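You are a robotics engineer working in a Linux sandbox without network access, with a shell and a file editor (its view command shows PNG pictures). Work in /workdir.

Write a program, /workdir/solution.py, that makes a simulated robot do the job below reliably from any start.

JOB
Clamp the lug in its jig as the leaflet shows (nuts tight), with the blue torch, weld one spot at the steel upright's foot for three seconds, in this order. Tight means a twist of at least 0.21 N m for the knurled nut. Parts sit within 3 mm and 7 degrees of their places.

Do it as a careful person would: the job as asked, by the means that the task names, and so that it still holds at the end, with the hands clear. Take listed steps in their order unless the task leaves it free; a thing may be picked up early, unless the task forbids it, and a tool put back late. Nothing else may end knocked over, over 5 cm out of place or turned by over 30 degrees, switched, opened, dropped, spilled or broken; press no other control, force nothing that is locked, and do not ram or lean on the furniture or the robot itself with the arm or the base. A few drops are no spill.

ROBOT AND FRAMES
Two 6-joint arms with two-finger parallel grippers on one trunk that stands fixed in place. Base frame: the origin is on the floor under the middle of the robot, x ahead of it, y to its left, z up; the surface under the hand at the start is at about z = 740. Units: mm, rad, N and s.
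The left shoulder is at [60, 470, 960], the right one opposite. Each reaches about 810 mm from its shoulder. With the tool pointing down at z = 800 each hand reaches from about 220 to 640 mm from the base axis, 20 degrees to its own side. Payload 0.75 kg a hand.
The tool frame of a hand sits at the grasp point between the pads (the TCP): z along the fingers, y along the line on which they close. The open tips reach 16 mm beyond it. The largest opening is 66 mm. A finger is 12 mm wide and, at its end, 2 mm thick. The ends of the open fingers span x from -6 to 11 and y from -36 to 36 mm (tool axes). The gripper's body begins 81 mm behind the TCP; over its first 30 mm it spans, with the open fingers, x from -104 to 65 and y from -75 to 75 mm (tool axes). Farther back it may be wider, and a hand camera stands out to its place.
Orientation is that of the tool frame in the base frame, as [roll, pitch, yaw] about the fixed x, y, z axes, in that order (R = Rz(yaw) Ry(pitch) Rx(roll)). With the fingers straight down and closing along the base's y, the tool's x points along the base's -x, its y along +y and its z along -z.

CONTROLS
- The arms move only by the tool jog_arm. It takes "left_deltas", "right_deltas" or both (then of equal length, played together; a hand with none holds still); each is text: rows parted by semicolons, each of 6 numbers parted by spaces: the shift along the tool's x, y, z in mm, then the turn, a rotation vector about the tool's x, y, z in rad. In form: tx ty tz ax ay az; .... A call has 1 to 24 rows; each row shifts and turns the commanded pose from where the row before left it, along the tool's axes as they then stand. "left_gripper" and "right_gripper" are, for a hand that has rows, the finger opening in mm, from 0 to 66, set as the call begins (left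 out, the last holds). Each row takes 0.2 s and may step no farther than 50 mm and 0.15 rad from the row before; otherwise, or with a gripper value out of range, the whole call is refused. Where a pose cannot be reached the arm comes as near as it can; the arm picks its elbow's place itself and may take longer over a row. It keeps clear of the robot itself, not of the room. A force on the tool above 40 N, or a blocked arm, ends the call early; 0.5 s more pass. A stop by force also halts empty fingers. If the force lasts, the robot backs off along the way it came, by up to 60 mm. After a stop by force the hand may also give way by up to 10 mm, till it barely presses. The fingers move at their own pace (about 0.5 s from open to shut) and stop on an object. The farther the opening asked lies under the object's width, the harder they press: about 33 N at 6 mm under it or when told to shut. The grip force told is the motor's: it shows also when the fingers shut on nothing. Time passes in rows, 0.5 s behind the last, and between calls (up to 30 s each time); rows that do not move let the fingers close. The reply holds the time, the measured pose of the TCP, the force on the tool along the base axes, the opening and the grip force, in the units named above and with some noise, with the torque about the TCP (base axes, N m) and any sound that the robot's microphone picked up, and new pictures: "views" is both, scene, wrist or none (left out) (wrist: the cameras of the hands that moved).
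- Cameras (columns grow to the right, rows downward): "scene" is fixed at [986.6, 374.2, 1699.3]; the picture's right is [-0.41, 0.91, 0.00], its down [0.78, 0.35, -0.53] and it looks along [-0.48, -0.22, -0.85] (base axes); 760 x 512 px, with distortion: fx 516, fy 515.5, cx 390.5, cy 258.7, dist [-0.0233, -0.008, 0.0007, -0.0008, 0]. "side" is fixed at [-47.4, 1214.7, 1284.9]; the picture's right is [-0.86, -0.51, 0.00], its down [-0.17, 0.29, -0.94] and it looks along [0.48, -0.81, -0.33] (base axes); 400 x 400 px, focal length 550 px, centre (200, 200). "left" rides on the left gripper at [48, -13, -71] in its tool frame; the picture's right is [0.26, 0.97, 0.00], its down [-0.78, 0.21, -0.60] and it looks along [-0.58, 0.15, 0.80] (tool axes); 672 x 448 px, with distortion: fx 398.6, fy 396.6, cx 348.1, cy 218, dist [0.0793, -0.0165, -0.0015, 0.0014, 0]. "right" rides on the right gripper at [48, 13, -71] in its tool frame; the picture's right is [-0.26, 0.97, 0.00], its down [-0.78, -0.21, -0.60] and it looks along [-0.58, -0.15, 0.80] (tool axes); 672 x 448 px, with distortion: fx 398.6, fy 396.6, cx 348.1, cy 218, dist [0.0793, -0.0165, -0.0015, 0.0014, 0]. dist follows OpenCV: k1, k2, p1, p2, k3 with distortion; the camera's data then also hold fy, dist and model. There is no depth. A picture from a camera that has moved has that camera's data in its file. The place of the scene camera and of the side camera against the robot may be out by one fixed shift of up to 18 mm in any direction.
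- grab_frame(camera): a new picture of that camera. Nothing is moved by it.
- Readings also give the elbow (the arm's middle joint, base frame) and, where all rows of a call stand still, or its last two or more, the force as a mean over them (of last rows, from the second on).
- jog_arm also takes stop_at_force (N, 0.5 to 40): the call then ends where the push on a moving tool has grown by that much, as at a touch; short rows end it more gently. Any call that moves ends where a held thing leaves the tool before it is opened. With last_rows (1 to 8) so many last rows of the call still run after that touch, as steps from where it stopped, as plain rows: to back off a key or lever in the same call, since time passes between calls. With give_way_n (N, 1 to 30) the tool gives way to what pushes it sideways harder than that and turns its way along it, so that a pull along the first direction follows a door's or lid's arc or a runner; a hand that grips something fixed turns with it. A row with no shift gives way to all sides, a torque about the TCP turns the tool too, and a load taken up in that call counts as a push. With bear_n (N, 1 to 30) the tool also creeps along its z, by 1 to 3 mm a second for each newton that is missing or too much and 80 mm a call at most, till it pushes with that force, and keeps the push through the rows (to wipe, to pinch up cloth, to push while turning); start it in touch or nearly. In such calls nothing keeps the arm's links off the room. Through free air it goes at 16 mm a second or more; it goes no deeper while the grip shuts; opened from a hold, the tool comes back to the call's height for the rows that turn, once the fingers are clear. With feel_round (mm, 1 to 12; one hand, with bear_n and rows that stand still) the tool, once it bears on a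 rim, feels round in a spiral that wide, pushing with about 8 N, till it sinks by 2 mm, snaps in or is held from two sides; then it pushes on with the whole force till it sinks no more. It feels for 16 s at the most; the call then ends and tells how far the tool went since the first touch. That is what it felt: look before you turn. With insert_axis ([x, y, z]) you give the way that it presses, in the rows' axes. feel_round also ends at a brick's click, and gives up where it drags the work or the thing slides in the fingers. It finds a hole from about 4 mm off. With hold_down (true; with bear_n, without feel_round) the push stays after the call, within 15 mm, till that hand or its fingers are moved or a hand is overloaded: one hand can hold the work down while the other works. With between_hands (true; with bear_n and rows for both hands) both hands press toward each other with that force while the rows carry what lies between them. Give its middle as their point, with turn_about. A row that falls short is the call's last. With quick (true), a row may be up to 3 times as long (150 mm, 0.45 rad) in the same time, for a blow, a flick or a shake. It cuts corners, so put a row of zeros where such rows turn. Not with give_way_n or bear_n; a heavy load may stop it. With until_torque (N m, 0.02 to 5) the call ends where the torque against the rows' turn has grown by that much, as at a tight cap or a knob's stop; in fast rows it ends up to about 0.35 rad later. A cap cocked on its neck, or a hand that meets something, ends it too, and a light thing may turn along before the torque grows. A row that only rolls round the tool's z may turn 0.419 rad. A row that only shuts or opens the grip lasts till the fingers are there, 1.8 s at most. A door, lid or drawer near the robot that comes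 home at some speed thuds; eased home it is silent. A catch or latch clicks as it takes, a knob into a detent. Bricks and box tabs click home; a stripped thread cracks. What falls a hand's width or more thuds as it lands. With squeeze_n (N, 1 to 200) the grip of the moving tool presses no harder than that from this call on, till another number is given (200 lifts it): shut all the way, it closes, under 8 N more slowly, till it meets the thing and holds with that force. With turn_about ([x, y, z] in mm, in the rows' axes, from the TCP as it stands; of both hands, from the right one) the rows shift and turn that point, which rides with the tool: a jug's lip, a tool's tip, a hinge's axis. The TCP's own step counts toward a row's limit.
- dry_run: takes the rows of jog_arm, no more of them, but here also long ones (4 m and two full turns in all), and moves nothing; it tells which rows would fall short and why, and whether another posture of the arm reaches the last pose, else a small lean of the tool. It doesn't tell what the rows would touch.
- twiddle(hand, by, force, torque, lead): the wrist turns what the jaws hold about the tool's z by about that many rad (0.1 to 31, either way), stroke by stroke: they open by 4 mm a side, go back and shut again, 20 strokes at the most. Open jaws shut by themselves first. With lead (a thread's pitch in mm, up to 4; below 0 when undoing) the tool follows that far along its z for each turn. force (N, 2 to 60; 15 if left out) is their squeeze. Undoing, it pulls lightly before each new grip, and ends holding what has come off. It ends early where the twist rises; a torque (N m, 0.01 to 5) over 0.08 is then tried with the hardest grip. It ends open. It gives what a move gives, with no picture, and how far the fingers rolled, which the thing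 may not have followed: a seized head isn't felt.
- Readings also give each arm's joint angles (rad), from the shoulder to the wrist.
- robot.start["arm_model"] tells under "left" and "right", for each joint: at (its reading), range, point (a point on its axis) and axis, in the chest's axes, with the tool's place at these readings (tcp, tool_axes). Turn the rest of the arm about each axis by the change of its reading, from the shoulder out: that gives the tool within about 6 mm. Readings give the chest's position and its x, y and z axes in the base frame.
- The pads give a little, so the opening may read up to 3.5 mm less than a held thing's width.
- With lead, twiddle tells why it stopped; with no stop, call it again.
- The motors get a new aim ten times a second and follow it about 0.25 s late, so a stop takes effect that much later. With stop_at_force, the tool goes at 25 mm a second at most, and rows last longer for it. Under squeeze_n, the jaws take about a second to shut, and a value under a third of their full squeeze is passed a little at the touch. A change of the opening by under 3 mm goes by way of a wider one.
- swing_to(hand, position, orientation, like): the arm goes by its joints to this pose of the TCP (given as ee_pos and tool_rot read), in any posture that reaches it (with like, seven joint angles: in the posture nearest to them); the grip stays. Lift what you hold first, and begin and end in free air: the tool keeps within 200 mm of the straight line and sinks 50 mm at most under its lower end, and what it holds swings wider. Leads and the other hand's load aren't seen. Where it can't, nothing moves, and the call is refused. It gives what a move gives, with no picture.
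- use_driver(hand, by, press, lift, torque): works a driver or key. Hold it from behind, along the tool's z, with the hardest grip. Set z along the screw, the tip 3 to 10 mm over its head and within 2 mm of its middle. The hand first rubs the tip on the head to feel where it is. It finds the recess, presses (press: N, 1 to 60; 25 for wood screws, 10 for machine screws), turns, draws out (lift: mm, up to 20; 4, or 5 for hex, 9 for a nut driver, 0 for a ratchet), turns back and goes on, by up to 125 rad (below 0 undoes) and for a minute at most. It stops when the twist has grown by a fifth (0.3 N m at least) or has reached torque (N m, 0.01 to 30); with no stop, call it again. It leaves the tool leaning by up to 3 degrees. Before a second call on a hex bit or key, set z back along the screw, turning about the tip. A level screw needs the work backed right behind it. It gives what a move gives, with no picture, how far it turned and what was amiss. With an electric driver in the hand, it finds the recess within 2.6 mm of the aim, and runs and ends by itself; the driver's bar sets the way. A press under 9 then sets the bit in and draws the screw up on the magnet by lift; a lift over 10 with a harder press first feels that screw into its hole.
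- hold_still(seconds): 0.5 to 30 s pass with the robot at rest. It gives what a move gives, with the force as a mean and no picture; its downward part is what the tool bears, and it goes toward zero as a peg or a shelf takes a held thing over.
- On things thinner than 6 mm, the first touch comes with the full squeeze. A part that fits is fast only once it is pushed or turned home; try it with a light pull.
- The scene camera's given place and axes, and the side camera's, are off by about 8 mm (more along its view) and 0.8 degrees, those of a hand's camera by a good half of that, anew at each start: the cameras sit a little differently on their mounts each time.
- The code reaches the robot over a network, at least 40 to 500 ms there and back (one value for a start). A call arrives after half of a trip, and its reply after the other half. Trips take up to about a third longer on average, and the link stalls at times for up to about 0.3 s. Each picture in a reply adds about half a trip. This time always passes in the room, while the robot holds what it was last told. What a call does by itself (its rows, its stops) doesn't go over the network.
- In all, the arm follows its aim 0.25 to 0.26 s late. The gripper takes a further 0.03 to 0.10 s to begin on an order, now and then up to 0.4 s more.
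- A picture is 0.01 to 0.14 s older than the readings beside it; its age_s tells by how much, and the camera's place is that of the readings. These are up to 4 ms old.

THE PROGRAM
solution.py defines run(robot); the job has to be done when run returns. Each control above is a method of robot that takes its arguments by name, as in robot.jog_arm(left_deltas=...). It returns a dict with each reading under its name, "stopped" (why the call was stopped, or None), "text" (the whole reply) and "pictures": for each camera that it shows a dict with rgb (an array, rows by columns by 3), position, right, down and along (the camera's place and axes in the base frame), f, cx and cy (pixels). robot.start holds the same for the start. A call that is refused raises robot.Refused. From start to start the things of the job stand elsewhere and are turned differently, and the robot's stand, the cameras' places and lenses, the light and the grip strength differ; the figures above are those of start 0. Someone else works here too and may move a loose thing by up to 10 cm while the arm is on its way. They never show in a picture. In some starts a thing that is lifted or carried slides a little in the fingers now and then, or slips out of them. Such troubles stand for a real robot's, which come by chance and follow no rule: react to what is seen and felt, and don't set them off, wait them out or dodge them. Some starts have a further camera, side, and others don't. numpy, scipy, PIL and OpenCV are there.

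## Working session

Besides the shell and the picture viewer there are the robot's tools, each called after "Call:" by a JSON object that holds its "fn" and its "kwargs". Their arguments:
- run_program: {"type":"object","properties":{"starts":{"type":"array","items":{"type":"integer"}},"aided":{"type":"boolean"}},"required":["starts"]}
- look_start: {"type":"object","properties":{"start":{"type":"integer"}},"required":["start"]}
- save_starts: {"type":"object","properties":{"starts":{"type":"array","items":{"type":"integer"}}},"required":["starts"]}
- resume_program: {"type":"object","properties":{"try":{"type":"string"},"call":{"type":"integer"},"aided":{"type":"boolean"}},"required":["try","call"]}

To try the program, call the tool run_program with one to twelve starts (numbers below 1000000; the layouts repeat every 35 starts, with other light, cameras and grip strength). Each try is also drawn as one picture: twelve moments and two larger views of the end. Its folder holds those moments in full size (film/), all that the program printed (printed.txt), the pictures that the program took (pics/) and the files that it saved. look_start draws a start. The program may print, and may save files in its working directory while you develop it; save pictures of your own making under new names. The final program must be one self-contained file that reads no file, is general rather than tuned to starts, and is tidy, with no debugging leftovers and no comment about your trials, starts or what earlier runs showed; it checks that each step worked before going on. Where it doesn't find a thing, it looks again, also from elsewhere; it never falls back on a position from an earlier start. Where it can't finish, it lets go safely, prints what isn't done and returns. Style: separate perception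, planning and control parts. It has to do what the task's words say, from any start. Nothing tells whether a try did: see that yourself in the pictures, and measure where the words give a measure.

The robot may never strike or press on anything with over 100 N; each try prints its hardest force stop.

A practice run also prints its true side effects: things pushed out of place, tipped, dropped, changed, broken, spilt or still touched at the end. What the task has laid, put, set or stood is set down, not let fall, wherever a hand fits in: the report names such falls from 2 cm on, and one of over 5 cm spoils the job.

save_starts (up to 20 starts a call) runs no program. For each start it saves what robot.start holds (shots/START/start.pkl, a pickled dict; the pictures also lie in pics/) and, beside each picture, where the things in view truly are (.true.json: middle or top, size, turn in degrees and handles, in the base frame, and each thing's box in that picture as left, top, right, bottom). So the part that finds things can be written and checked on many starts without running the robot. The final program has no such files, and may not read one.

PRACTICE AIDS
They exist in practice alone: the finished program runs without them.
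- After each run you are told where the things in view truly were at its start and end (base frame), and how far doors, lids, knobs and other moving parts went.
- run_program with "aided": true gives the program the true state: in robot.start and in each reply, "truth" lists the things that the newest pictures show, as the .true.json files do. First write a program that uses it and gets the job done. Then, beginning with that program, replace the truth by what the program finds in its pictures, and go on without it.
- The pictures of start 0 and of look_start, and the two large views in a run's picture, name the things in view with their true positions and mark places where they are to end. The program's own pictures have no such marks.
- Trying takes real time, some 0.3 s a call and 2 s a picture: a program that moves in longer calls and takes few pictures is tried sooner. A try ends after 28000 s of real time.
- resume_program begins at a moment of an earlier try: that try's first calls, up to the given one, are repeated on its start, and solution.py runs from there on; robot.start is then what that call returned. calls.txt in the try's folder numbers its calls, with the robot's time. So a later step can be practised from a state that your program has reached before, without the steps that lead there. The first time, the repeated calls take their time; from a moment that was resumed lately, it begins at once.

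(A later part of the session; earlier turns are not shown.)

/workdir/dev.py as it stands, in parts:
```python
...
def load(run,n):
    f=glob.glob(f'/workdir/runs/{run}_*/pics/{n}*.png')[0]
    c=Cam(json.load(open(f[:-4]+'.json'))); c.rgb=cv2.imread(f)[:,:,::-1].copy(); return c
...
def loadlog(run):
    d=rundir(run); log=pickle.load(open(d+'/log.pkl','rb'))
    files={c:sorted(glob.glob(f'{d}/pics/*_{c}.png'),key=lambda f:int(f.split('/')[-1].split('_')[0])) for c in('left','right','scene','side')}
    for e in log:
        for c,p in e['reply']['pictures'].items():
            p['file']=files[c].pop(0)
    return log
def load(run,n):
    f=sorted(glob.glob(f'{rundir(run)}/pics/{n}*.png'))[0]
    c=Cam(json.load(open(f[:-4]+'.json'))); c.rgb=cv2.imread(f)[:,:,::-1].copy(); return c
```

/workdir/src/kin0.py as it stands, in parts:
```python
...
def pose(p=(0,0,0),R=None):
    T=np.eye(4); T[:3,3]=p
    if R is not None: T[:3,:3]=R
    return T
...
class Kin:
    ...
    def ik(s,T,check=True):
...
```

```bash
cd /workdir; cat dev.py ba.py viz.py tile.py; ls runs; ls runs/005_start17 runs/005_start17/pics; cat shots/17/pics/000_scene.true.json | head -c 5000
```

```text
import json,pickle,glob,cv2,numpy as np
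from scipy.spatial.transform import Rotation as Ro
np.set_printoptions(precision=2,suppress=True,linewidth=170)
class Cam:
    def __init__(s,d):
        s.p=np.array(d['position'],float); R=np.array([d['right'],d['down'],d['along']],float).T
        u,_,v=np.linalg.svd(R); s.R=u@v
        s.K=np.array([[d['f'],0,d['cx']],[0,d.get('fy',d['f']),d['cy']],[0,0,1.]]); s.D=np.array(d.get('dist',[0]*5),float)
        s.rgb=d.get('rgb')
    def proj(s,P):
        X=(np.atleast_2d(P)-s.p)@s.R
        return cv2.projectPoints(X.reshape(-1,1,3).astype(float),np.zeros(3),np.zeros(3),s.K,s.D)[0][:,0]
    def ray(s,uv):
        n=cv2.undistortPoints(np.array(uv,float).reshape(-1,1,2),s.K,s.D)[:,0]
        return np.c_[n,np.ones(len(n))]@s.R.T
    def onz(s,uv,z):
        d=s.ray(uv); return s.p+d*((z-s.p[2])/d[:,2])[:,None]
def load(run,n):
    f=glob.glob(f'/workdir/runs/{run}_*/pics/{n}*.png')[0]
    c=Cam(json.load(open(f[:-4]+'.json'))); c.rgb=cv2.imread(f)[:,:,::-1].copy(); return c
import sys; sys.path.insert(0,'/workdir/src')
def rundir(run): return sorted(glob.glob('/workdir/runs/'+run.replace(':','_start')+('' if ':' in run else '_*')))[0]
def loadlog(run):
    d=rundir(run); log=pickle.load(open(d+'/log.pkl','rb'))
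    files={c:sorted(glob.glob(f'{d}/pics/*_{c}.png'),key=lambda f:int(f.split('/')[-1].split('_')[0])) for c in('left','right','scene','side')}
    for e in log:
        for c,p in e['reply']['pictures'].items():
            p['file']=files[c].pop(0)
    return log
def load(run,n):
    f=sorted(glob.glob(f'{rundir(run)}/pics/{n}*.png'))[0]
    c=Cam(json.load(open(f[:-4]+'.json'))); c.rgb=cv2.imread(f)[:,:,::-1].copy(); return c
from dev import *
from viz import *
from tile import tile
for _f in sorted(glob.glob('/workdir/src/[a-d]_*.py')): exec(compile(open(_f).read(),_f,'exec'))
def pic(p):
    p=dict(p); p['rgb']=cv2.imread(p['file'])[:,:,::-1]; return p
def campose(p):
    u,_,v=np.linalg.svd(np.array([p['right'],p['down'],p['along']],float).T); return pose(p['position'],u@v)
def adjust(make,P,free,scenes,rounds=(6,4,3,3,2),prior=3.0):
    """scenes: list of (views, bodies); bodies have .key; make(P)->dict of shapes"""
    P0=dict(P)
    for reach in rounds:
        S=make(P); dS=[make({**P,k:P[k]+1e-3}) for k in free]
        n=len(free); A=np.eye(n)/prior**2; b=np.array([P0[k]-P[k] for k in free])/prior**2; fits=[]
        for views,bodies in scenes:
            for bd in bodies:
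                if hasattr(bd,'key'): bd.shape=S[bd.key]
            F=Fit(views,bodies,(reach,max(2,reach-1))); fits.append(F)
            frames=list(dict.fromkeys(f for t in [*views,*bodies] for f in t.frame.free_chain()))
            firm=np.concatenate([f.sigma**-2. for f in frames]); H=np.diag(np.r_[np.zeros(n),firm]); g=np.r_[np.zeros(n),firm*np.concatenate([to_step(inv(f.local)@f.expected) for f in frames])]
            for t in F.traces:
                if not len(t.local): continue
                Jf=Fit._slopes(t,frames); Jp=np.zeros((len(t.local),n))
                if hasattr(t.body,'key'):
                    fl=np.einsum('ni,nij->nj',t.normals,t.view.flow(apply(t.body.frame.world,t.local),t.body.frame)[:,:,:3])
                    for i in range(n):
                        de=(dS[i][t.body.key].edges-S[t.body.key].edges)[t.edge]*1e3
                        Jp[:,i]=(fl*(de[:,:3]*(1-t.share[:,None])+de[:,3:6]*t.share[:,None])).sum(1)
                sc=max(0.6,0.25*reach); m,f=t.match(sc); w=t.weights*f/(2.5*sc)**2; J=np.hstack([Jp,Jf])
                H+=J.T@(J*w[:,None]); g+=J.T@(w*m)
            K=H[:n,n:]@np.linalg.inv(H[n:,n:]); A+=H[:n,:n]-K@H[n:,:n]; b+=g[:n]-K@g[n:]
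        C=np.linalg.inv(A)
        for k,d in zip(free,C@b): P[k]+=d
    print(', '.join(f'{k}={P[k]:.2f}({s:.2f})' for k,s in zip(free,np.sqrt(np.diag(C)))))
    return fits
import cv2,numpy as np
def draw(fit,view,scale=1,gamma=0.75,label=None):
    im=(255*(view.rgb[:,:,::-1]/255.)**gamma).astype(np.uint8).copy()
    cs,_=cv2.findContours((view.sight>5000).astype(np.uint8),cv2.RETR_LIST,cv2.CHAIN_APPROX_NONE); cv2.drawContours(im,cs,-1,(160,90,0),1)
    if scale!=1: im=cv2.resize(im,None,fx=scale,fy=scale,interpolation=cv2.INTER_CUBIC)
    for t in fit.traces:
        if t.view is not view or not len(t.local): continue
        W=t.body.frame.world
        px=view.project(t.local@W[:3,:3].T+W[:3,3]); m,f=t.match(1.0)
        for p,ff in zip((px+0.5)*scale-0.5,f):
            x,y=int(round(p[0])),int(round(p[1]))
            if 0<=x<im.shape[1]-1 and 0<=y<im.shape[0]-1: im[y:y+2,x:x+2]=(0,255,0) if ff>0.5 else (255,0,255)
    if label: cv2.putText(im,label,(5,im.shape[0]-8),0,0.55,(0,255,255),1)
    return im
def zoom(f,x0,y0,x1,y1,s=4,gamma=0.6,step=20):
    im=cv2.imread(f)[y0:y1,x0:x1]; im=(255*(im/255.)**gamma).astype(np.uint8)
    im=cv2.resize(im,None,fx=s,fy=s,interpolation=cv2.INTER_CUBIC)
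    for x in range(-(-x0//step)*step,x1,step):
        X=int((x-x0+.5)*s); cv2.line(im,(X,0),(X,6),(0,255,255)); cv2.putText(im,str(x),(X-12,18),0,.4,(0,255,255))
        for y in range(-(-y0//step)*step,y1,step): Y=int((y-y0+.5)*s); im[Y-1:Y+1,X-1:X+1]=(0,255,255)
    for y in range(-(-y0//step)*step,y1,step):
        Y=int((y-y0+.5)*s); cv2.line(im,(0,Y),(6,Y),(0,255,255)); cv2.putText(im,str(y),(8,Y+4),0,.4,(0,255,255))
    return im
import cv2,sys,numpy as np,glob
def tile(files,out,cols=3,scale=1.0,gamma=1.0):
    ims=[]
    for f in files:
        im=cv2.imread(f) if isinstance(f,str) else f.copy()
        if gamma!=1: im=(255*(im/255.)**gamma).astype(np.uint8)
        if ims or scale!=1:
            sz=(ims[0].shape[1],ims[0].shape[0]) if ims else (int(im.shape[1]*scale),int(im.shape[0]*scale))
            im=cv2.resize(im,sz,interpolation=cv2.INTER_AREA if sz[0]<im.shape[1] else cv2.INTER_CUBIC)
        if isinstance(f,str): cv2.putText(im,f.split('/')[-1][:-4],(5,im.shape[0]-8),0,0.6,(0,255,255),1)
        ims.append(im)
    while len(ims)%cols: ims.append(np.zeros_like(ims[0]))
    cv2.imwrite(out,np.vstack([np.hstack(ims[i:i+cols]) for i in range(0,len(ims),cols)]))
if __name__=='__main__':
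    d=sorted(glob.glob('runs/'+sys.argv[1].replace(':','_start')+('' if ':' in sys.argv[1] else '_*')))[0]; cols=int(sys.argv[2]); sc=float(sys.argv[3])
    fs=[]
    for n in sys.argv[4:]:
        g=sorted(glob.glob(f'{d}/pics/{n}*.png')) or sorted(glob.glob(f'{d}/{n}*.png')+glob.glob(f'{d}/{n}*.jpg'))
        fs.append(g[0])
    tile(fs,'tmp/a.png',cols,sc,0.75)
003_start9
004_start0
005_start17
005_start25
runs/005_start17:
calls.txt
film
film.png
log.pkl
pics
printed.txt
solution.py

runs/005_start17/pics:
000_left.json
000_left.png
000_right.json
000_right.png
000_scene.json
000_scene.png
000_side.json
000_side.png
004_right.json
004_right.png
006_right.json
006_right.png
009_right.json
009_right.png
010_right.json
010_right.png
011_right.json
011_right.png
012_right.json
012_right.png
013_right.json
013_right.png
017_left.json
017_left.png
019_left.json
019_left.png
020_left.json
020_left.png
021_left.json
021_left.png
023_left.json
023_left.png
025_left.json
025_left.png
026_left.json
026_left.png
028_left.json
028_left.png
029_left.json
029_left.png
031_left.json
031_left.png
033_left.json
033_left.png
035_left.json
035_left.png
036_left.json
036_left.png
037_left.json
037_left.png
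040_left.json
040_left.png
041_left.json
041_left.png
043_left.json
043_left.png
208_left.json
208_left.png
209_left.json
209_left.png
210_left.json
210_left.png
212_left.json
212_left.png
{"time_s": 0.0, "things": [{"name": "slotted plate", "centre": [457.0, 350.0, 764.0], "size": [120.0, 58.0, 8.0], "yaw": -67.0, "tilt": 0, "foot_top_z": [760.0, 768.0], "box": [375, 376, 422, 452]}, {"name": "steel upright", "centre": [521.0, 442.0, 785.0], "size": [70.0, 6.0, 72.0], "yaw": 23.0, "tilt": 0, "foot_top_z": [749.0, 821.0], "box": [315, 437, 364, 463]}, {"name": "gusset", "centre": [545.0, 387.0, 771.0], "size": [6.0, 30.0, 44.0], "yaw": -67.0, "tilt": 0, "foot_top_z": [749.0, 793.0], "box": [327, 407, 347, 424]}, {"name": "strap clamp", "centre": [310.0, 138.0, 746.0], "size": [62.0, 22.0, 12.0], "yaw": -113.0, "tilt": 0, "foot_top_z": [740.0, 752.0], "box": [493, 317, 521, 348]}, {"name": "gusset", "centre": [568.0, 332.0, 771.0], "size": [6.0, 30.0, 44.0], "yaw": -67.0, "tilt": 0, "foot_top_z": [749.0, 793.0], "box": [325, 374, 344, 390]}, {"name": "strap clamp", "centre": [427.0, 191.0, 746.0], "size": [62.0, 22.0, 12.0], "yaw": -99.0, "tilt": 0, "foot_top_z": [740.0, 752.0], "box": [425, 325, 449, 359]}, {"name": "knurled nut", "centre": [329.0, -168.0, 749.0], "size": [30.0, 30.0, 18.0], "yaw": 115.0, "tilt": 0, "foot_top_z": [740.0, 758.0], "box": [509, 212, 523, 225]}, {"name": "knurled nut", "centre": [342.0, -290.0, 749.0], "size": [30.0, 30.0, 18.0], "yaw": -162.0, "tilt": 0, "foot_top_z": [740.0, 758.0], "box": [510, 177, 522, 190]}, {"name": "blue torch", "centre": [465.0, -260.0, 796.0], "size": [283.0, 32.0, 72.0], "yaw": -90.0, "tilt": 0, "foot_top_z": [760.0, 832.0], "handles": [[465.0, -314.0, 816.0]], "box": [447, 125, 479, 217]}, {"name": "blue torch trigger",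 "centre": [465.0, -260.0, 835.0], "handles": [[465.0, -260.0, 840.0]], "moves": "slides", "axis": [0.0, 0.0, -1.0], "now": -0.0, "shut_open": [0.0, 5.0], "box": [460, 147, 469, 159]}, {"name": "slotted board", "centre": [503.0, 369.0, 750.0], "size": [190.0, 190.0, 20.0], "yaw": -67.0, "tilt": 0, "foot_top_z": [740.0, 760.0], "box": [305, 364, 436, 490]}]}
```

View /workdir/start0/pics/000_scene.png

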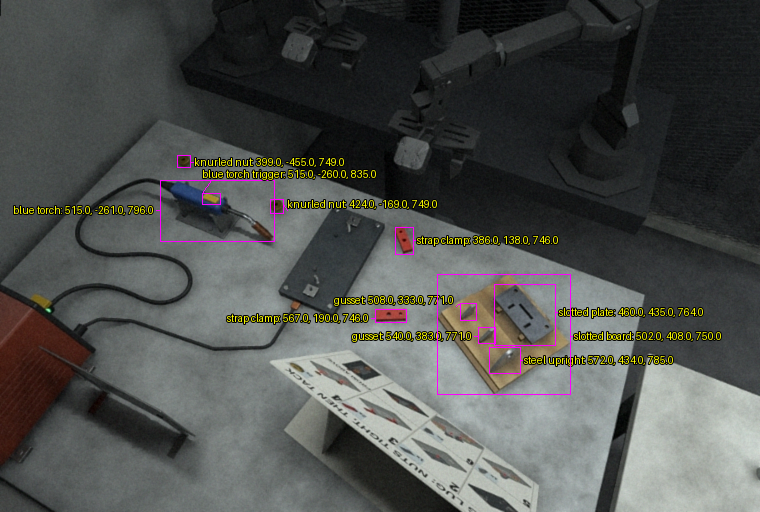

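```bash
cd /workdir; python3 tile.py 005:17 3 0.75 017 023 025 026 028 035 040 041 043 208 209 212; ls runs/004_start0/pics | grep png | tr '\n' ' '
```

```text
000_left.png 000_right.png 000_scene.png 000_side.png 053_left.png 054_right.png 056_left.png 057_left.png 058_left.png 060_left.png 061_left.png 062_left.png 062_scene.png 063_left.png 064_left.png 066_left.png 067_left.png 068_left.png 070_left.png 071_left.png 072_left.png 074_left.png 075_left.png 077_left.png 078_left.png 078_scene.png 079_right.png 080_right.png 081_right.png 083_right.png 083_scene.png 
```

View /workdir/tmp/a.png

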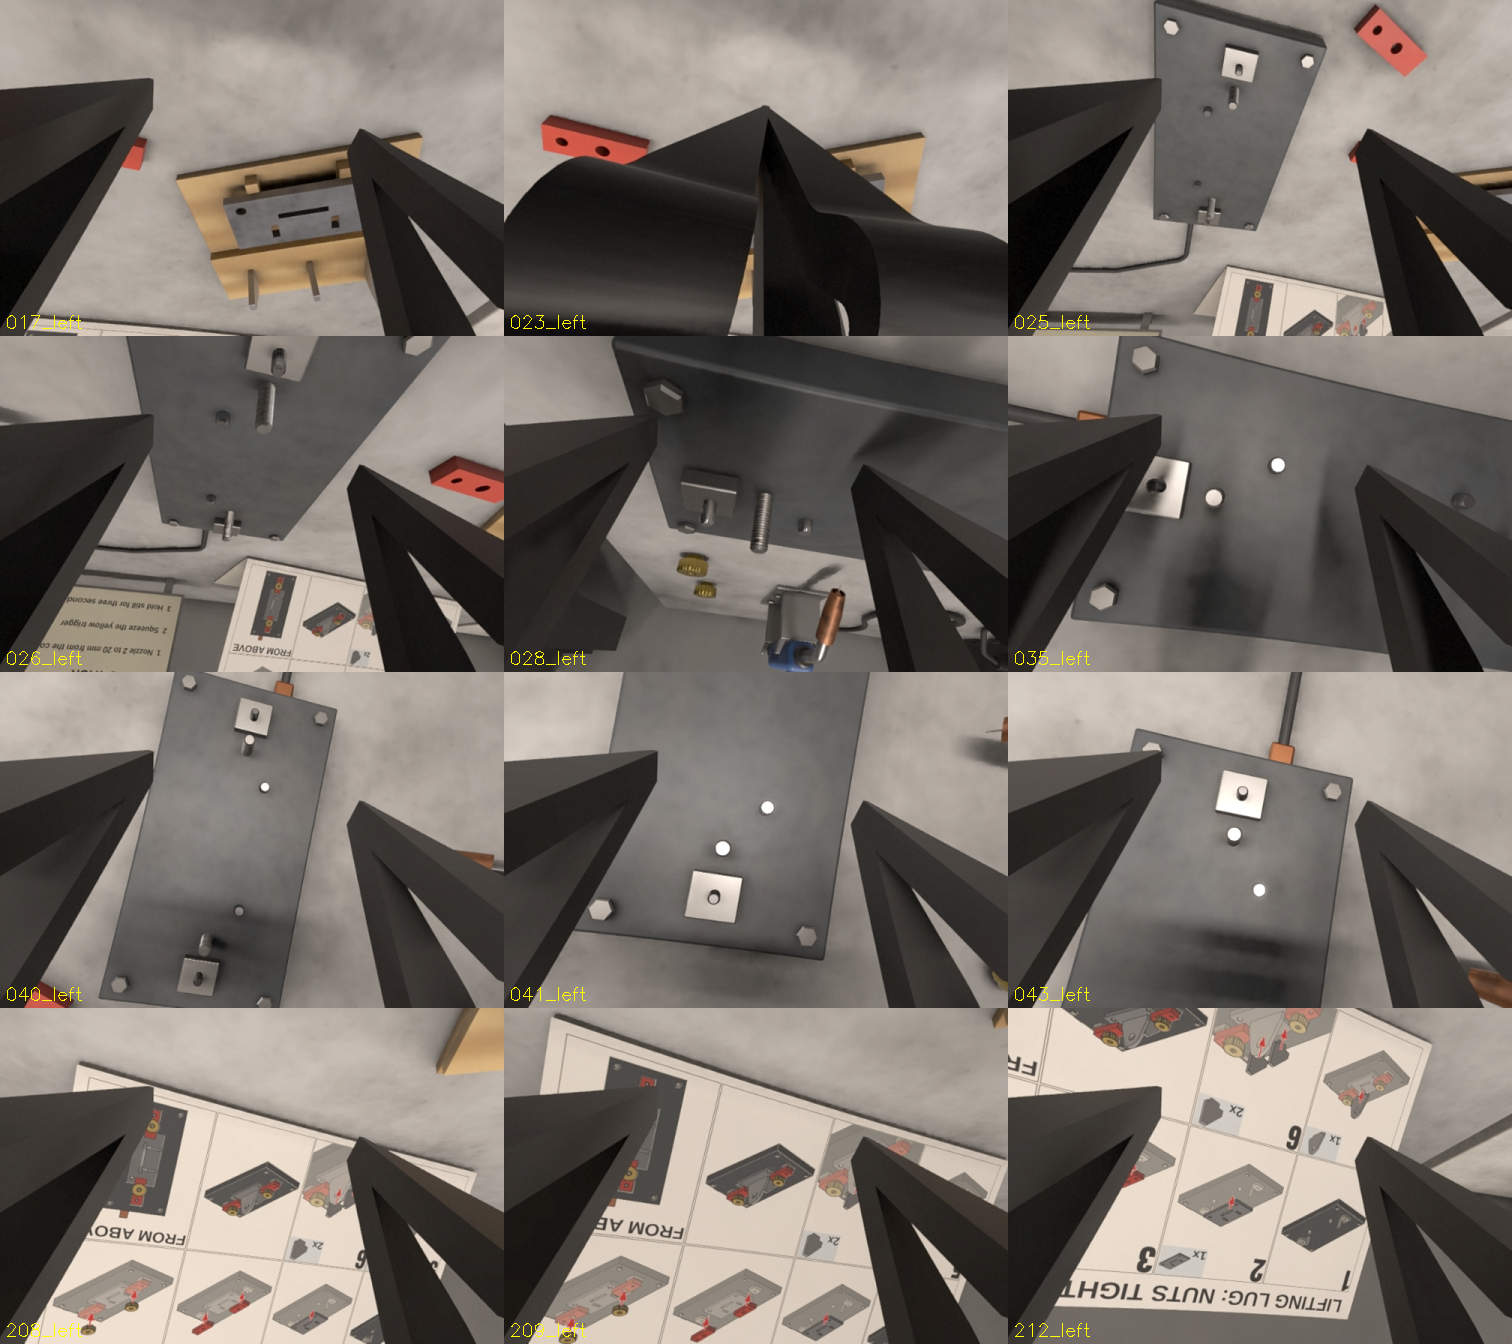

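```bash
cd /workdir; cat > tmp/f.py <<'E'
from dev import *
for s in (0,17):
    d=pickle.load(open(f'shots/{s}/start.pkl','rb'))
    print(d.keys()); print(d['arm_model']['left'] if s==0 else d['arm_model']['right']); print([k for k in d['arm_model']])
    print({c:list(p.keys()) for c,p in d['pictures'].items()})
log=loadlog('005:17')
from kin0 import *
k=Kin('left')
for e in log:
    if e.get('tag') and e['tag'][1] in (0,1,2):
        r=e['reply']; T=pose(r['left_ee_pos'],Rotation.from_euler('xyz',r['left_tool_rot']).as_matrix())
        q=k.ik(T,False); qc=k.ik(e['C'],False)
        print(e['tag'][1:],(1000*(qc-np.array(r['left_joint angles']))).round(0),(1000*(q-np.array(r['left_joint angles']))).round(0),r['left_ee_pos'],r['left_force'])
E
python3 - < tmp/f.py
```

```text
dict_keys(['stopped', 'text', 'time', 'left_ee_pos', 'left_tool_rot', 'left_force', 'left_moment', 'left_finger_gap', 'left_finger_force', 'left_joint angles', 'left_elbow', 'right_ee_pos', 'right_tool_rot', 'right_force', 'right_moment', 'right_finger_gap', 'right_finger_force', 'right_joint angles', 'right_elbow', 'chest position', 'chest axes', 'pictures', 'arm_model'])
{'at': [0.73443, 0.24155, 0.00017, 1.45159, -0.00052, 1.47027, 0.73182], 'range': [[-3.05433, 3.05433], [-1.81514, 1.22173], [0.0, 0.0], [0.03491, 3.10669], [-3.05433, 3.05433], [-1.8326, 2.19911], [-3.05433, 3.05433]], 'point': [[60.0, 470.0, -48.0], [60.0, 470.0, 0.0], [60.0, 470.0, 0.0], [156.2, 383.2, 277.1], [303.5, 250.1, 252.6], [377.2, 183.6, 240.4], [375.5, 185.2, 135.7]], 'axis': [[0.0, 0.0, -1.0], [0.6702, 0.7422, 0.0], [0.0, 0.0, 0.0], [0.6702, 0.7422, 0.0], [-0.7366, 0.6652, 0.1221], [0.6703, 0.7421, 0.0005], [0.0158, -0.015, 0.9998]], 'slides': [False, False, False, False, False, False, False], 'tcp': [374.1, 186.6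, 40.7], 'tool_axes': [[-0.9999, 0.0019, 0.0151], [0.0021, 0.9999, 0.015], [-0.015, 0.015, -0.9998]]}
['left', 'right']
{'scene': ['position', 'right', 'down', 'along', 'f', 'cx', 'cy', 'fy', 'dist', 'model', 'age_s', 'rgb'], 'right': ['position', 'right', 'down', 'along', 'f', 'cx', 'cy', 'fy', 'dist', 'model', 'age_s', 'rgb'], 'left': ['position', 'right', 'down', 'along', 'f', 'cx', 'cy', 'fy', 'dist', 'model', 'age_s', 'rgb'], 'side': ['position', 'right', 'down', 'along', 'f', 'cx', 'cy', 'age_s', 'rgb']}
dict_keys(['stopped', 'text', 'time', 'left_ee_pos', 'left_tool_rot', 'left_force', 'left_moment', 'left_finger_gap', 'left_finger_force', 'left_joint angles', 'left_elbow', 'right_ee_pos', 'right_tool_rot', 'right_force', 'right_moment', 'right_finger_gap', 'right_finger_force', 'right_joint angles', 'right_elbow', 'chest position', 'chest axes', 'pictures', 'arm_model'])
{'at': [1.05872, 0.29967, 0.0, 1.18351, -0.00017, 1.6797, 1.05348], 'range': [[-3.05433, 3.05433], [-1.81514, 1.22173], [0.0, 0.0], [0.03491, 3.10669], [-3.05433, 3.05433], [-1.8326, 2.19911], [-3.05433, 3.05433]], 'point': [[60.0, -470.0, -48.1], [60.0, -470.0, 0.0], [60.0, -470.0, 0.0], [131.3, -343.2, 269.1], [228.9, -169.5, 286.6], [277.7, -82.7, 295.3], [276.6, -84.6, 190.6]], 'axis': [[0.0, 0.0, 1.0], [-0.8717, 0.49, 0.0], [0.0, 0.0, 0.0], [-0.8717, 0.49, 0.0], [0.4881, 0.8684, 0.0875], [-0.8717, 0.49, -0.0002], [-0.0103, -0.0187, -0.9998]], 'slides': [False, False, False, False, False, False, False], 'tcp': [275.7, -86.4, 95.6], 'tool_axes': [[-0.9999, -0.0043, 0.0096], [-0.0045, 0.9998, -0.0186], [-0.0095, -0.0187, -0.9998]]}
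['left', 'right']
{'scene': ['position', 'right', 'down', 'along', 'f', 'cx', 'cy', 'fy', 'dist', 'model', 'age_s', 'rgb'], 'right': ['position', 'right', 'down', 'along', 'f', 'cx', 'cy', 'fy', 'dist', 'model', 'age_s', 'rgb'], 'left': ['position', 'right', 'down', 'along', 'f', 'cx', 'cy', 'fy', 'dist', 'model', 'age_s', 'rgb'], 'side': ['position', 'right', 'down', 'along', 'f', 'cx', 'cy', 'age_s', 'rgb']}Traceback (most recent call last):
  File "<stdin>", line 13, in <module>
ValueError: operands could not be broadcast together with shapes (6,) (7,) 
```

```bash
cd /workdir; cat > tmp/f.py <<'E'
from dev import *
log=loadlog('005:17')
from kin0 import *
k=Kin('left'); q0=None
for e in log:
    r=e['reply']
    if e.get('hand')!='left': continue
    T=pose(r['left_ee_pos'],Rotation.from_euler('xyz',r['left_tool_rot']).as_matrix())
    q=k.ik(T,False); qc=k.ik(e['C'],False)
    if e.get('tag') and e['tag'][1] in (0,1):
        if q0 is None: q0=q
        print(e['tag'][1:],(1000*(qc-q)).round(0),(1000*(q-q0)).round(1),r['left_ee_pos'],r['left_force'])
    elif not e.get('tag'):
        try: d=np.sign(qc-pq)*(abs(qc-pq)>0.02)
        except: d=0
        print(q.round(2),d,(1000*(qc-q)).round(0))
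    pq=qc
E
python3 - < tmp/f.py
```

```text
[-1.03  0.65  1.25  0.    1.23 -1.03] 0 [ -2.   2.  20.  -1. -15.   0.]
[-1.03  0.65  1.27  0.    1.22  0.53] [0. 0. 0. 0. 0. 1.] [-2.  1.  3. -2. -0.  6.]
[-1.03  0.65  1.27  0.    1.22  2.1 ] [0. 0. 0. 0. 0. 1.] [-2.  0.  3. -5. -4.  7.]
[-0.79  0.34  1.58 -0.    1.23 -0.78] [ 1. -1.  1. -0.  0. -1.] [  5. -10.   2.   1.   2.  -2.]
[-0.62  0.33  1.93 -0.    0.88 -0.62] [ 1. -0.  1. -0. -1.  1.] [ 3. -6.  4.  3.  1.  4.]
[-0.62  0.33  1.93 -0.01  0.89 -0.61] [0. 0. 0. 0. 0. 0.] [ 3. -5.  3.  7. -3.  0.]
[-0.62  0.33  1.93 -0.01  0.89 -0.61] [0. 0. 0. 0. 0. 0.] [ 3. -4.  2.  5. -1.  1.]
[-0.62  0.33  1.93 -0.    0.88 -0.61] [0. 0. 0. 0. 0. 0.] [ 3. -3.  1.  4.  1. -0.]
[-0.62  0.33  1.93 -0.    0.88 -0.61] [0. 0. 0. 0. 0. 0.] [ 3. -4.  1.  3.  1.  0.]
[-0.94  0.62  1.33  0.    1.2  -0.93] [-1.  1. -1. -0.  1. -1.] [-5.  5. -9. -0.  3. -6.]
[-1.09  0.76  0.99  0.    1.4  -1.08] [-1.  1. -1.  0.  1. -1.] [ -3.   9. -11.  -2.  -1.  -6.]
[-1.13  0.85  1.2   0.39  0.97 -1.34] [-1.  1.  1.  1. -1. -1.] [-7.  4. 12. -2. -8. -3.]
[-0.77  0.8   1.53 -0.72  0.57  1.37] [ 1. -1.  1. -1. -1.  1.] [  5. -19.  13. -15.  -5.  19.]
[-0.74  0.89  1.03 -0.01  1.22  0.84] [ 1.  1. -1.  1.  1. -1.] [ 4.  0. -2.  7.  2. -3.]
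[-0.56  1.09  0.97 -0.69  0.87  1.41] [ 1.  1. -1. -1. -1.  1.] [ 4.  2. -5.  1. -4.  4.]
[-0.65  0.78  1.22 -0.64  0.87  1.27] [-1. -1.  1.  1.  0. -1.] [ -5. -22.   5.   5.  -2.  -9.]
[-0.71  0.84  1.07 -0.59  0.9  -1.98] [-1.  1. -1.  1.  1. -1.] [-7.  2. -3.  1. -5. -8.]
[-0.62  1.13  0.81 -0.73  0.9  -1.82] [ 1.  1. -1. -1.  0.  1.] [ 5.  4. -8. -7.  2. 16.]
[-0.81  0.82  1.41 -0.77  0.6  -1.81] [-1. -1.  1. -1. -1. -0.] [ -2. -20.   5.   1.  -0.   0.]
[-0.92  0.92  1.05 -0.12  1.03 -2.43] [-1.  1. -1.  1.  1. -1.] [-6.  5. -9. -2.  3. -3.]
[-0.93  0.76  1.13  0.03  1.1  -0.17] [-0. -1.  1.  1.  1.  1.] [ -6. -24.  11.  -3.  -5.  11.]
[-1.02  0.89  0.98  0.61  1.02  1.84] [-1.  1. -1.  1. -1.  1.] [-7.  3. -3.  2. -2.  8.]
[-1.15  0.89  1.23  0.74  0.89  1.55] [-1. -0.  1.  1. -1. -1.] [-4. -3.  7. -2. -4. -4.]
[-0.94  1.11  0.82  0.72  0.91  1.82] [ 1.  1. -1. -0.  0.  1.] [ -2.   6. -11.   2.  -2.   8.]
[-1.02  1.11  0.85  0.75  0.94  1.75] [-1. -1.  1.  1.  1. -1.] [ -1. -19.   7.   1.   2.  -3.]
(0, 4) [  3. -18.   1.   1.   3.  -4.] [0. 0. 0. 0. 0. 0.] [474.6, 1.6, 829.5] [2.8, -5.3, -1.6]
(0, 8) [  7. -19.   4.  -2.  -3.  -1.] [-0.   1.6 -3.2  2.7  6.1 -2.3] [475.1, 2.3, 829.8] [3.7, -5.2, -2.2]
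(0, 12) [  5. -18.   2.   4.  -5.  -1.] [ 5.7  0.1 -0.4 -2.3  8.  -2.5] [476.8, 5.4, 829.2] [0.9, 0.2, -1.4]
(0, 16) [  7. -17.   1.   6.  -8.  -4.] [ 7.9 -0.4 -0.2 -4.4 10.8 -0.1] [477.5, 6.8, 829.2] [0.3, -2.5, -1.5]
(0, 20) [  4. -16.  -0.   2.   0.  -1.] [14.8 -1.6  1.6 -0.7  2.8 -2.8] [481.2, 8.5, 829.8] [2.2, -3.8, -1.4]
(0, 16) [ -0. -17.   2.   2.  -2.  -0.] [15.  -0.9 -0.4 -1.2  5.  -3.2] [481.4, 8.6, 830.0] [4.1, -5.6, -1.4]
(0, 12) [ -4. -17.   2.   1.  -7.   0.] [15.  -0.7 -0.5 -0.   9.7 -4. ] [481.4, 9.6, 829.9] [-1.0, 2.2, -0.4]
(0, 8) [ -5. -16.   2.   1.  -7.   1.] [11.4 -1.3 -0.3 -0.3 10.1 -4.8] [479.7, 8.1, 830.2] [1.1, -0.9, -1.0]
(0, 6) [ -5. -16.   2.  -1.  -4.   4.] [10.1 -1.2 -0.6  2.6  6.6 -7.4] [479.6, 6.9, 830.6] [0.2, 0.9, -1.5]
(0, 4) [ -7. -15.   0.   5.  -3.   1.] [ 9.2 -2.4  0.9 -3.7  5.8 -4.5] [478.3, 6.4, 830.2] [-0.9, 3.7, -1.4]
(0, 2) [ -5. -16.   3.   6.  -7.  -0.] [ 5.7 -1.5 -2.3 -4.3  9.8 -3.3] [476.9, 5.1, 830.6] [-2.1, 3.6, -1.4]
(0, 0) [ -6. -16.   5.   4.  -9.   0.] [ 4.6 -1.9 -4.2 -2.9 11.8 -3.7] [476.8, 4.6, 831.6] [-0.7, 3.3, 0.1]
(0, -2) [ -7. -16.   7.   4. -10.   1.] [ 3.1 -1.1 -5.8 -3.1 13.3 -4.3] [476.2, 4.0, 831.6] [-1.4, 2.7, -0.2]
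(0, -4) [ -6. -18.  12.   3.  -8.  -0.] [  0.4   0.1 -10.5  -2.1  10.9  -3.6] [475.7, 1.5, 832.6] [2.2, -4.5, -1.2]
(0, -8) [ -6. -15.   8.   3.  -5.  -0.] [-2.9 -2.1 -6.8 -1.8  7.8 -3.2] [473.9, 0.1, 832.8] [4.0, -5.8, -0.7]
(0, -4) [ -2. -16.   7.   2.  -4.  -1.] [-3.6 -1.2 -5.4 -0.4  7.  -2.8] [473.5, 0.1, 831.9] [2.9, -5.7, -1.6]
(0, 0) [  1. -14.   2.   2.   4.  -1.] [-2.5 -3.8 -0.9 -0.9 -1.  -2.7] [473.7, -0.3, 832.1] [3.0, -5.6, -1.3]
(0, 2) [  4. -15.   3.  -2.  -5.   1.] [-3.1 -3.1 -1.8  3.3  7.4 -4.9] [473.8, 1.1, 832.2] [-0.2, 0.1, -0.9]
(0, 4) [  6. -15.   4.  -2.  -7.   1.] [-3.3 -2.4 -3.1  3.4  9.9 -4.7] [473.8, 1.3, 832.2] [-3.2, 3.2, 0.1]
(0, 6) [  5. -14.   3.  -2.  -5.   1.] [-0.2 -3.1 -2.1  3.2  7.6 -4.6] [475.2, 2.3, 832.3] [-0.4, -1.2, -0.5]
(0, 8) [  5. -15.   5.   4.  -7.  -1.] [ 1.5 -2.4 -4.3 -2.4  9.5 -3. ] [475.5, 2.8, 832.0] [-0.7, 0.2, -0.7]
(0, 10) [  4. -15.   5.   4.  -4.   0.] [ 5.  -2.4 -3.5 -2.5  7.3 -3.8] [477.1, 4.0, 831.8] [-0.4, -0.7, -0.9]
(0, 12) [  4. -15.   6.   4.  -5.  -0.] [ 6.2 -2.6 -4.5 -3.2  7.8 -3.3] [477.7, 4.3, 832.2] [1.5, -2.5, -1.3]
(0, 0) [ -7. -15.   4.  -1.  -0.   2.] [ 5.5 -2.4 -2.4  2.4  3.3 -5.4] [477.9, 3.8, 832.0] [3.6, -4.1, -0.3]
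(1, 4) [ -7. -11.   4.   4.   0.  -2.] [ 5.3 -2.6 -2.8 -3.1  2.5 -1.9] [477.2, 3.3, 831.7] [1.6, -1.1, -0.6]
(1, 8) [-6. -8.  6.  5. -1. -2.] [ 5.  -1.6 -4.8 -3.6  3.5 -1.3] [477.2, 3.0, 831.7] [0.9, -0.4, 0.0]
(1, 12) [-6. -3.  1.  5. -7.  2.] [ 4.6 -2.7 -0.  -3.6  9.7 -5.2] [476.2, 5.0, 830.6] [-3.0, 7.0, 0.4]
(1, 16) [-6.  0.  3.  5. -8.  1.] [ 4.1 -1.9 -1.6 -4.  10.5 -4.9] [476.1, 4.7, 830.6] [-1.7, 4.8, 2.2]
(1, 20) [-4.  1.  5.  1. -9. -2.] [ 2.9  1.1 -4.2  0.4 11.8 -1.7] [476.2, 4.3, 830.1] [-1.4, 4.3, 1.5]
(1, 16) [ -4.  -3.   8.   5. -12.  -6.] [ 2.7  1.5 -6.7 -4.  14.9  1.9] [475.8, 4.2, 830.2] [-4.2, 6.9, 1.5]
(1, 12) [-5. -6.  7.  3. -5. -6.] [ 3.1  0.5 -5.5 -1.6  7.9  2.3] [476.4, 3.2, 830.8] [-1.8, 3.6, 0.9]
(1, 8) [ -5. -11.  15.   9. -17.  -7.] [  3.1   1.7 -14.   -7.7  19.4   2.9] [476.4, 3.5, 832.1] [-2.9, 5.4, 1.0]
(1, 6) [ -5. -13.  17.   7. -13.  -7.] [  3.1   1.7 -16.2  -6.2  15.6   3.2] [477.0, 2.3, 833.1] [1.7, -2.8, 0.1]
(1, 4) [ -4. -15.  14.   2.  -7.  -3.] [  2.7   1.  -12.4  -0.5   9.6  -0.7] [477.2, 1.9, 832.9] [3.5, -3.0, 0.1]
(1, 2) [ -4. -16.  13.   1.  -9.  -2.] [  2.6   0.8 -12.    0.1  11.5  -1.2] [477.1, 2.3, 832.9] [-0.4, -0.3, -0.3]
(1, 0) [ -4. -18.  13.   1.  -9.  -2.] [  2.6   0.8 -12.    0.1  11.5  -1.2] [477.1, 2.3, 832.9] [1.2, -2.5, -1.2]
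(1, -2) [ -4. -20.  13.   1. -11.  -2.] [  2.3   0.8 -12.3   0.4  13.9  -1.4] [477.0, 2.6, 833.0] [1.6, -2.6, -1.2]
(1, -4) [ -4. -23.   9.   1.  -8.  -2.] [ 2.6  1.  -8.3 -0.  10.6 -1.7] [476.6, 3.0, 831.5] [4.6, -6.2, -3.2]
(1, -8) [ -4. -26.   4.  -2.  -4.   1.] [ 2.3  0.2 -2.6  3.7  7.1 -4.5] [476.3, 3.5, 830.5] [-0.1, 0.6, -1.2]
(1, -4) [ -3. -22.   4.  -3.  -4.   3.] [ 2.   0.3 -3.1  4.5  6.8 -6.6] [476.3, 3.2, 830.7] [4.6, -5.2, -2.2]
(1, 0) [ -3. -19.   7.   4.  -5.  -2.] [ 1.8  1.4 -5.5 -2.3  7.7 -2. ] [475.6, 2.7, 830.1] [1.9, -4.0, -1.1]
(1, 2) [ -3. -16.   5.   4.  -2.  -2.] [ 2.   0.6 -4.1 -2.6  5.2 -2. ] [475.6, 2.5, 830.2] [1.0, -0.8, -1.5]
(1, 4) [ -4. -14.   5.   6.   0.  -4.] [ 2.3  0.  -4.2 -4.8  2.7 -0. ] [475.6, 2.0, 830.4] [3.9, -5.5, -0.7]
(1, 6) [ -3. -12.   5.   0.  -6.  -1.] [ 1.5  0.7 -4.2  0.8  8.8 -2.8] [475.7, 3.1, 830.4] [-2.1, 4.5, 0.0]
(1, 8) [ -3. -10.   5.   1.  -5.  -3.] [ 1.9  0.3 -4.   0.4  7.5 -0.5] [475.9, 3.0, 830.6] [-1.1, 3.0, 0.5]
(1, 10) [-3. -8.  5. -1. -4. -2.] [ 1.7  0.2 -3.3  1.9  7.  -2. ] [475.9, 3.0, 830.6] [-0.2, 1.9, 0.2]
(1, 12) [ -3.  -7.   8.   4. -11.  -3.] [ 1.7  1.6 -7.2 -3.3 14.  -0.6] [475.5, 3.5, 830.4] [-2.9, 6.3, 0.4]
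(1, 0) [ -3. -20.  11.   5. -14.  -3.] [  1.5   2.4 -10.3  -4.1  17.   -0.6] [475.6, 3.4, 830.8] [-0.5, -0.1, -0.9]
[-0.68  0.51  1.34  0.    1.3  -0.67] [ 1. -1.  1. -1.  1. -1.] [  4. -16.   7.  -1.   2.  -4.]
[-0.67  0.51  1.34 -0.    1.3  -0.67] [0. 0. 0. 0. 0. 0.] [  3. -17.   7.   1.  -1.  -3.]
[-0.6   0.79  1.27  0.44  0.69 -0.88] [ 1.  1. -1.  1. -1. -1.] [  5.   6.  -6.  13.  -7. -11.]
[-0.55  0.9   1.07  0.38  0.76 -0.78] [ 1.  1. -1. -1.  1.  1.] [ 4.  3. -4.  9. -5.  2.]
[-0.3   0.76  1.27  0.18  0.73 -0.42] [ 1. -1.  1. -1. -1.  1.] [ -1. -24.   8.  12.  -7.   2.]
[-0.32  0.81  0.89  0.18  0.96 -0.4 ] [-1.  1. -1.  0.  1.  0.] [-10.  -1.  -3.  21. -10.  -8.]
```

```bash
cd /workdir; python3 tile.py 004:0 3 0.9 079 080 081 083_r 070 072
```

```text
(no output)
```

View /workdir/tmp/a.png

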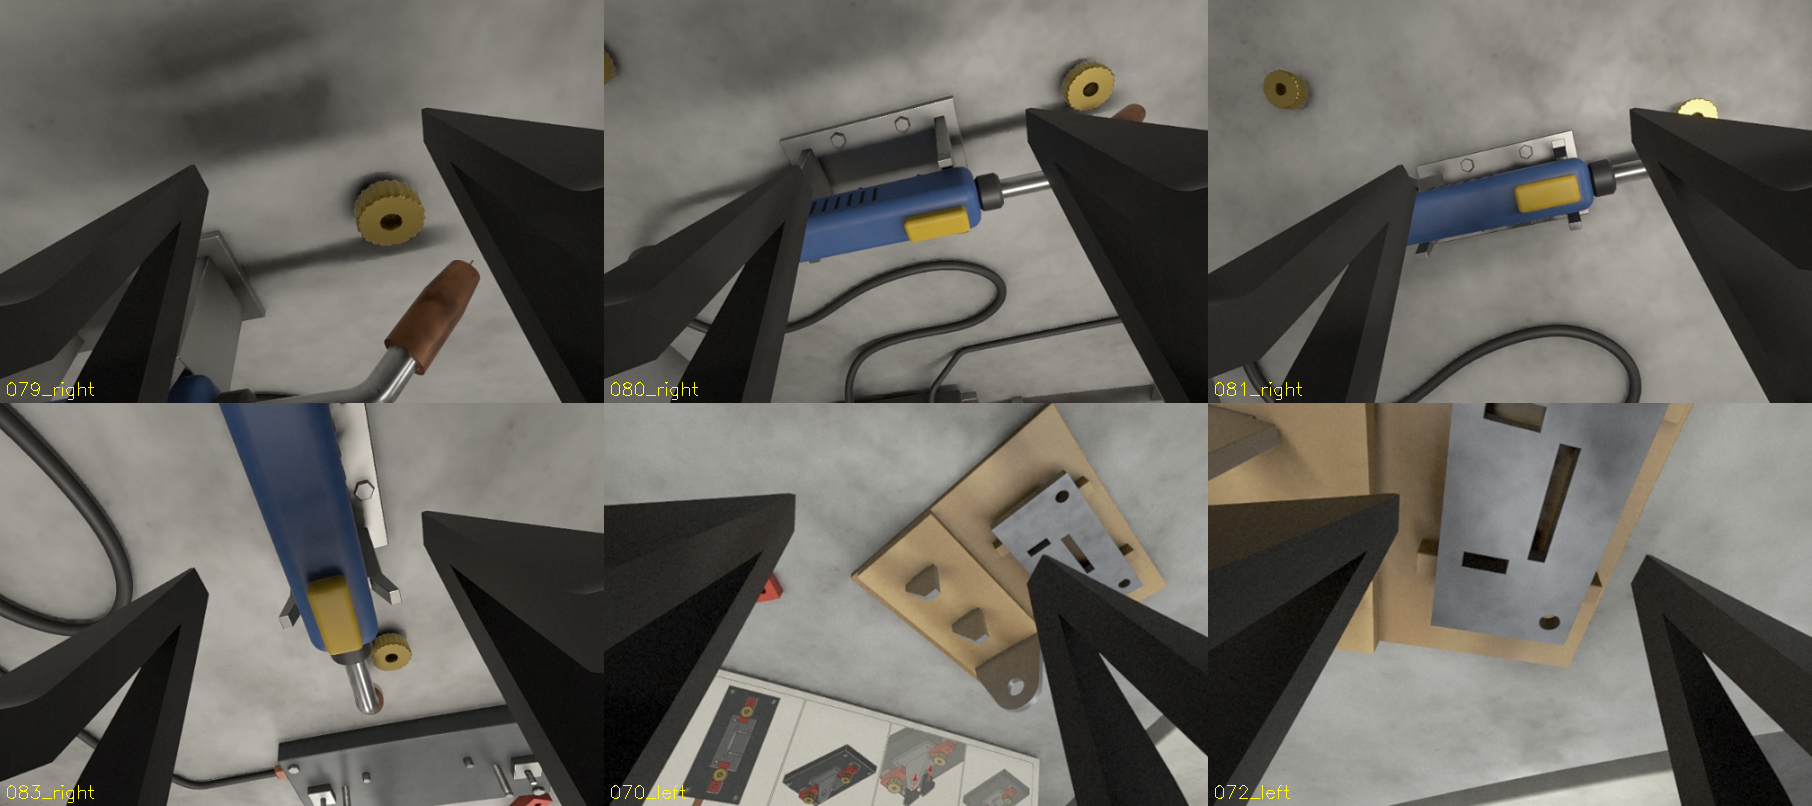

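```bash
cd /workdir; ls runs/004_start0 runs/003_start9; grep -i -m6 -A3 "dry\|short" runs/004_start0/printed.txt | cut -c1-400 | head -40; grep -m3 dry runs/004_start0/calls.txt | cut -c1-400; head -c 1500 runs/005_start17/calls.txt; python3 - <<'E'
from dev import *
log=loadlog('005:17')
print(log[5]['reply']['text'])
E
```

```text
runs/003_start9:
pics

runs/004_start0:
calls.txt
film
film.png
log.pkl
pics
printed.txt
solution.py
{'stopped': None, 'text': 'left hand would fall short: row 1 (row 1: the arm is stretched; short by 340.0 mm and 0.0 rad; no clear posture reaches the last pose from here)', 'left hand would fall short': 'row 1 (row 1: the arm is stretched; short by 340.0 mm and 0.0 rad; no clear posture reaches the last pose from here)', 'truth': [{'name': 'slotted plate', 'centre': [460.0, 435.0, 764.0], 'size':
10 0 0 3.2 [367.0, 188.0, 996.8] [3.119, -0.024, 3.14] [4.1, -3.3, 1.9] [0.744, 0.23, 0.0, 1.482, 0.0, 1.464, 0.742]
-10 0 0 4.0 [370.2, 187.0, 1000.7] [3.124, -0.017, 3.138] [-4.3, 3.7, -1.5] [0.74, 0.232, 0.0, 1.464, 0.0, 1.47, 0.737]
0 10 0 4.7 [373.5, 193.9, 998.0] [3.119, -0.023, 3.14] [4.2, -3.7, 1.6] [0.723, 0.232, 0.0, 1.475, 0.0, 1.468, 0.719]
4 2.4 s dry_run
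1 4.6 s jog_arm
2 6.8 s jog_arm
3 8.1 s jog_arm
4 11.3 s jog_arm
5 11.4 s grab_frame
6 14.6 s jog_arm
7 14.6 s grab_frame
8 14.7 s grab_frame
9 14.8 s grab_frame
10 14.9 s grab_frame
11 15.0 s grab_frame
12 20.4 s jog_arm
13 24.0 s jog_arm
14 26.1 s jog_arm
15 27.9 s jog_arm
16 29.7 s jog_arm
17 31.5 s jog_arm
18 33.1 s jog_arm
19 35.1 s jog_arm
20 36.5 s jog_arm
21 38.1 s jog_arm
22 42.0 s jog_arm
23 44.0 s jog_arm
24 45.8 s jog_arm
25 47.4 s jog_arm
26 52.8 s jog_arm
27 54.2 s jog_arm
28 56.0 s jog_arm
29 57.6 s jog_arm
30 61.8 s jog_arm
31 66.2 s jog_arm
32 67.5 s jog_arm
33 69.3 s jog_arm
34 70.5 s jog_arm
35 71.4 s jog_arm
36 72.2 s jog_arm
37 72.9 s jog_arm
38 73.7 s jog_arm
39 74.5 s jog_arm
40 75.2 s jog_arm
41 76.0 s jog_arm
42 76.8 s jog_arm
43 77.6 s jog_arm
44 78.4 s jog_arm
45 79.1 s jog_arm
46 79.9 s jog_arm
47 80.6 s jog_arm
48 81.4 s jog_arm
49 82.2 s jog_arm
50 82.9 s jog_arm
51 83.7 s jog_arm
52 84.5 s jog_arm
53 85.2 s jog_arm
54 86.0 s jog_arm
55 86.8 s jog_arm
56 87.5 s jog_arm
57 88.3 s jog_arm
58 89.0 s jog_arm
59 89.8 s jog_arm
60 90.6 s jog_arm
61 91.3 s jog_arm
62 92.1 s jog_arm
63 92.8 s jog_arm
64 93.6 s jog_arm
65 94.6 s jog_arm
66 95.3 s jog_arm
67 96.2 s jog_arm
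68 97.0 s jog_arm
69 97.7 s jog_arm
70 98.5 s jog_arm
71 99.2 s jog_arm
72 100.1 s jog_arm
73 100.8 s jog_arm
74 101.6 s jog_arm
75 102.4 s jog_arm
76 103.1 s jog_arm
77 103.9 s jog_arm
78 104.7 s jog_arm
79 105.4 s jog_arm
80 106.2 s jog_arm
81 106.9 s jog_arm
82 107.7 s jog_arm
83 108.taken
```

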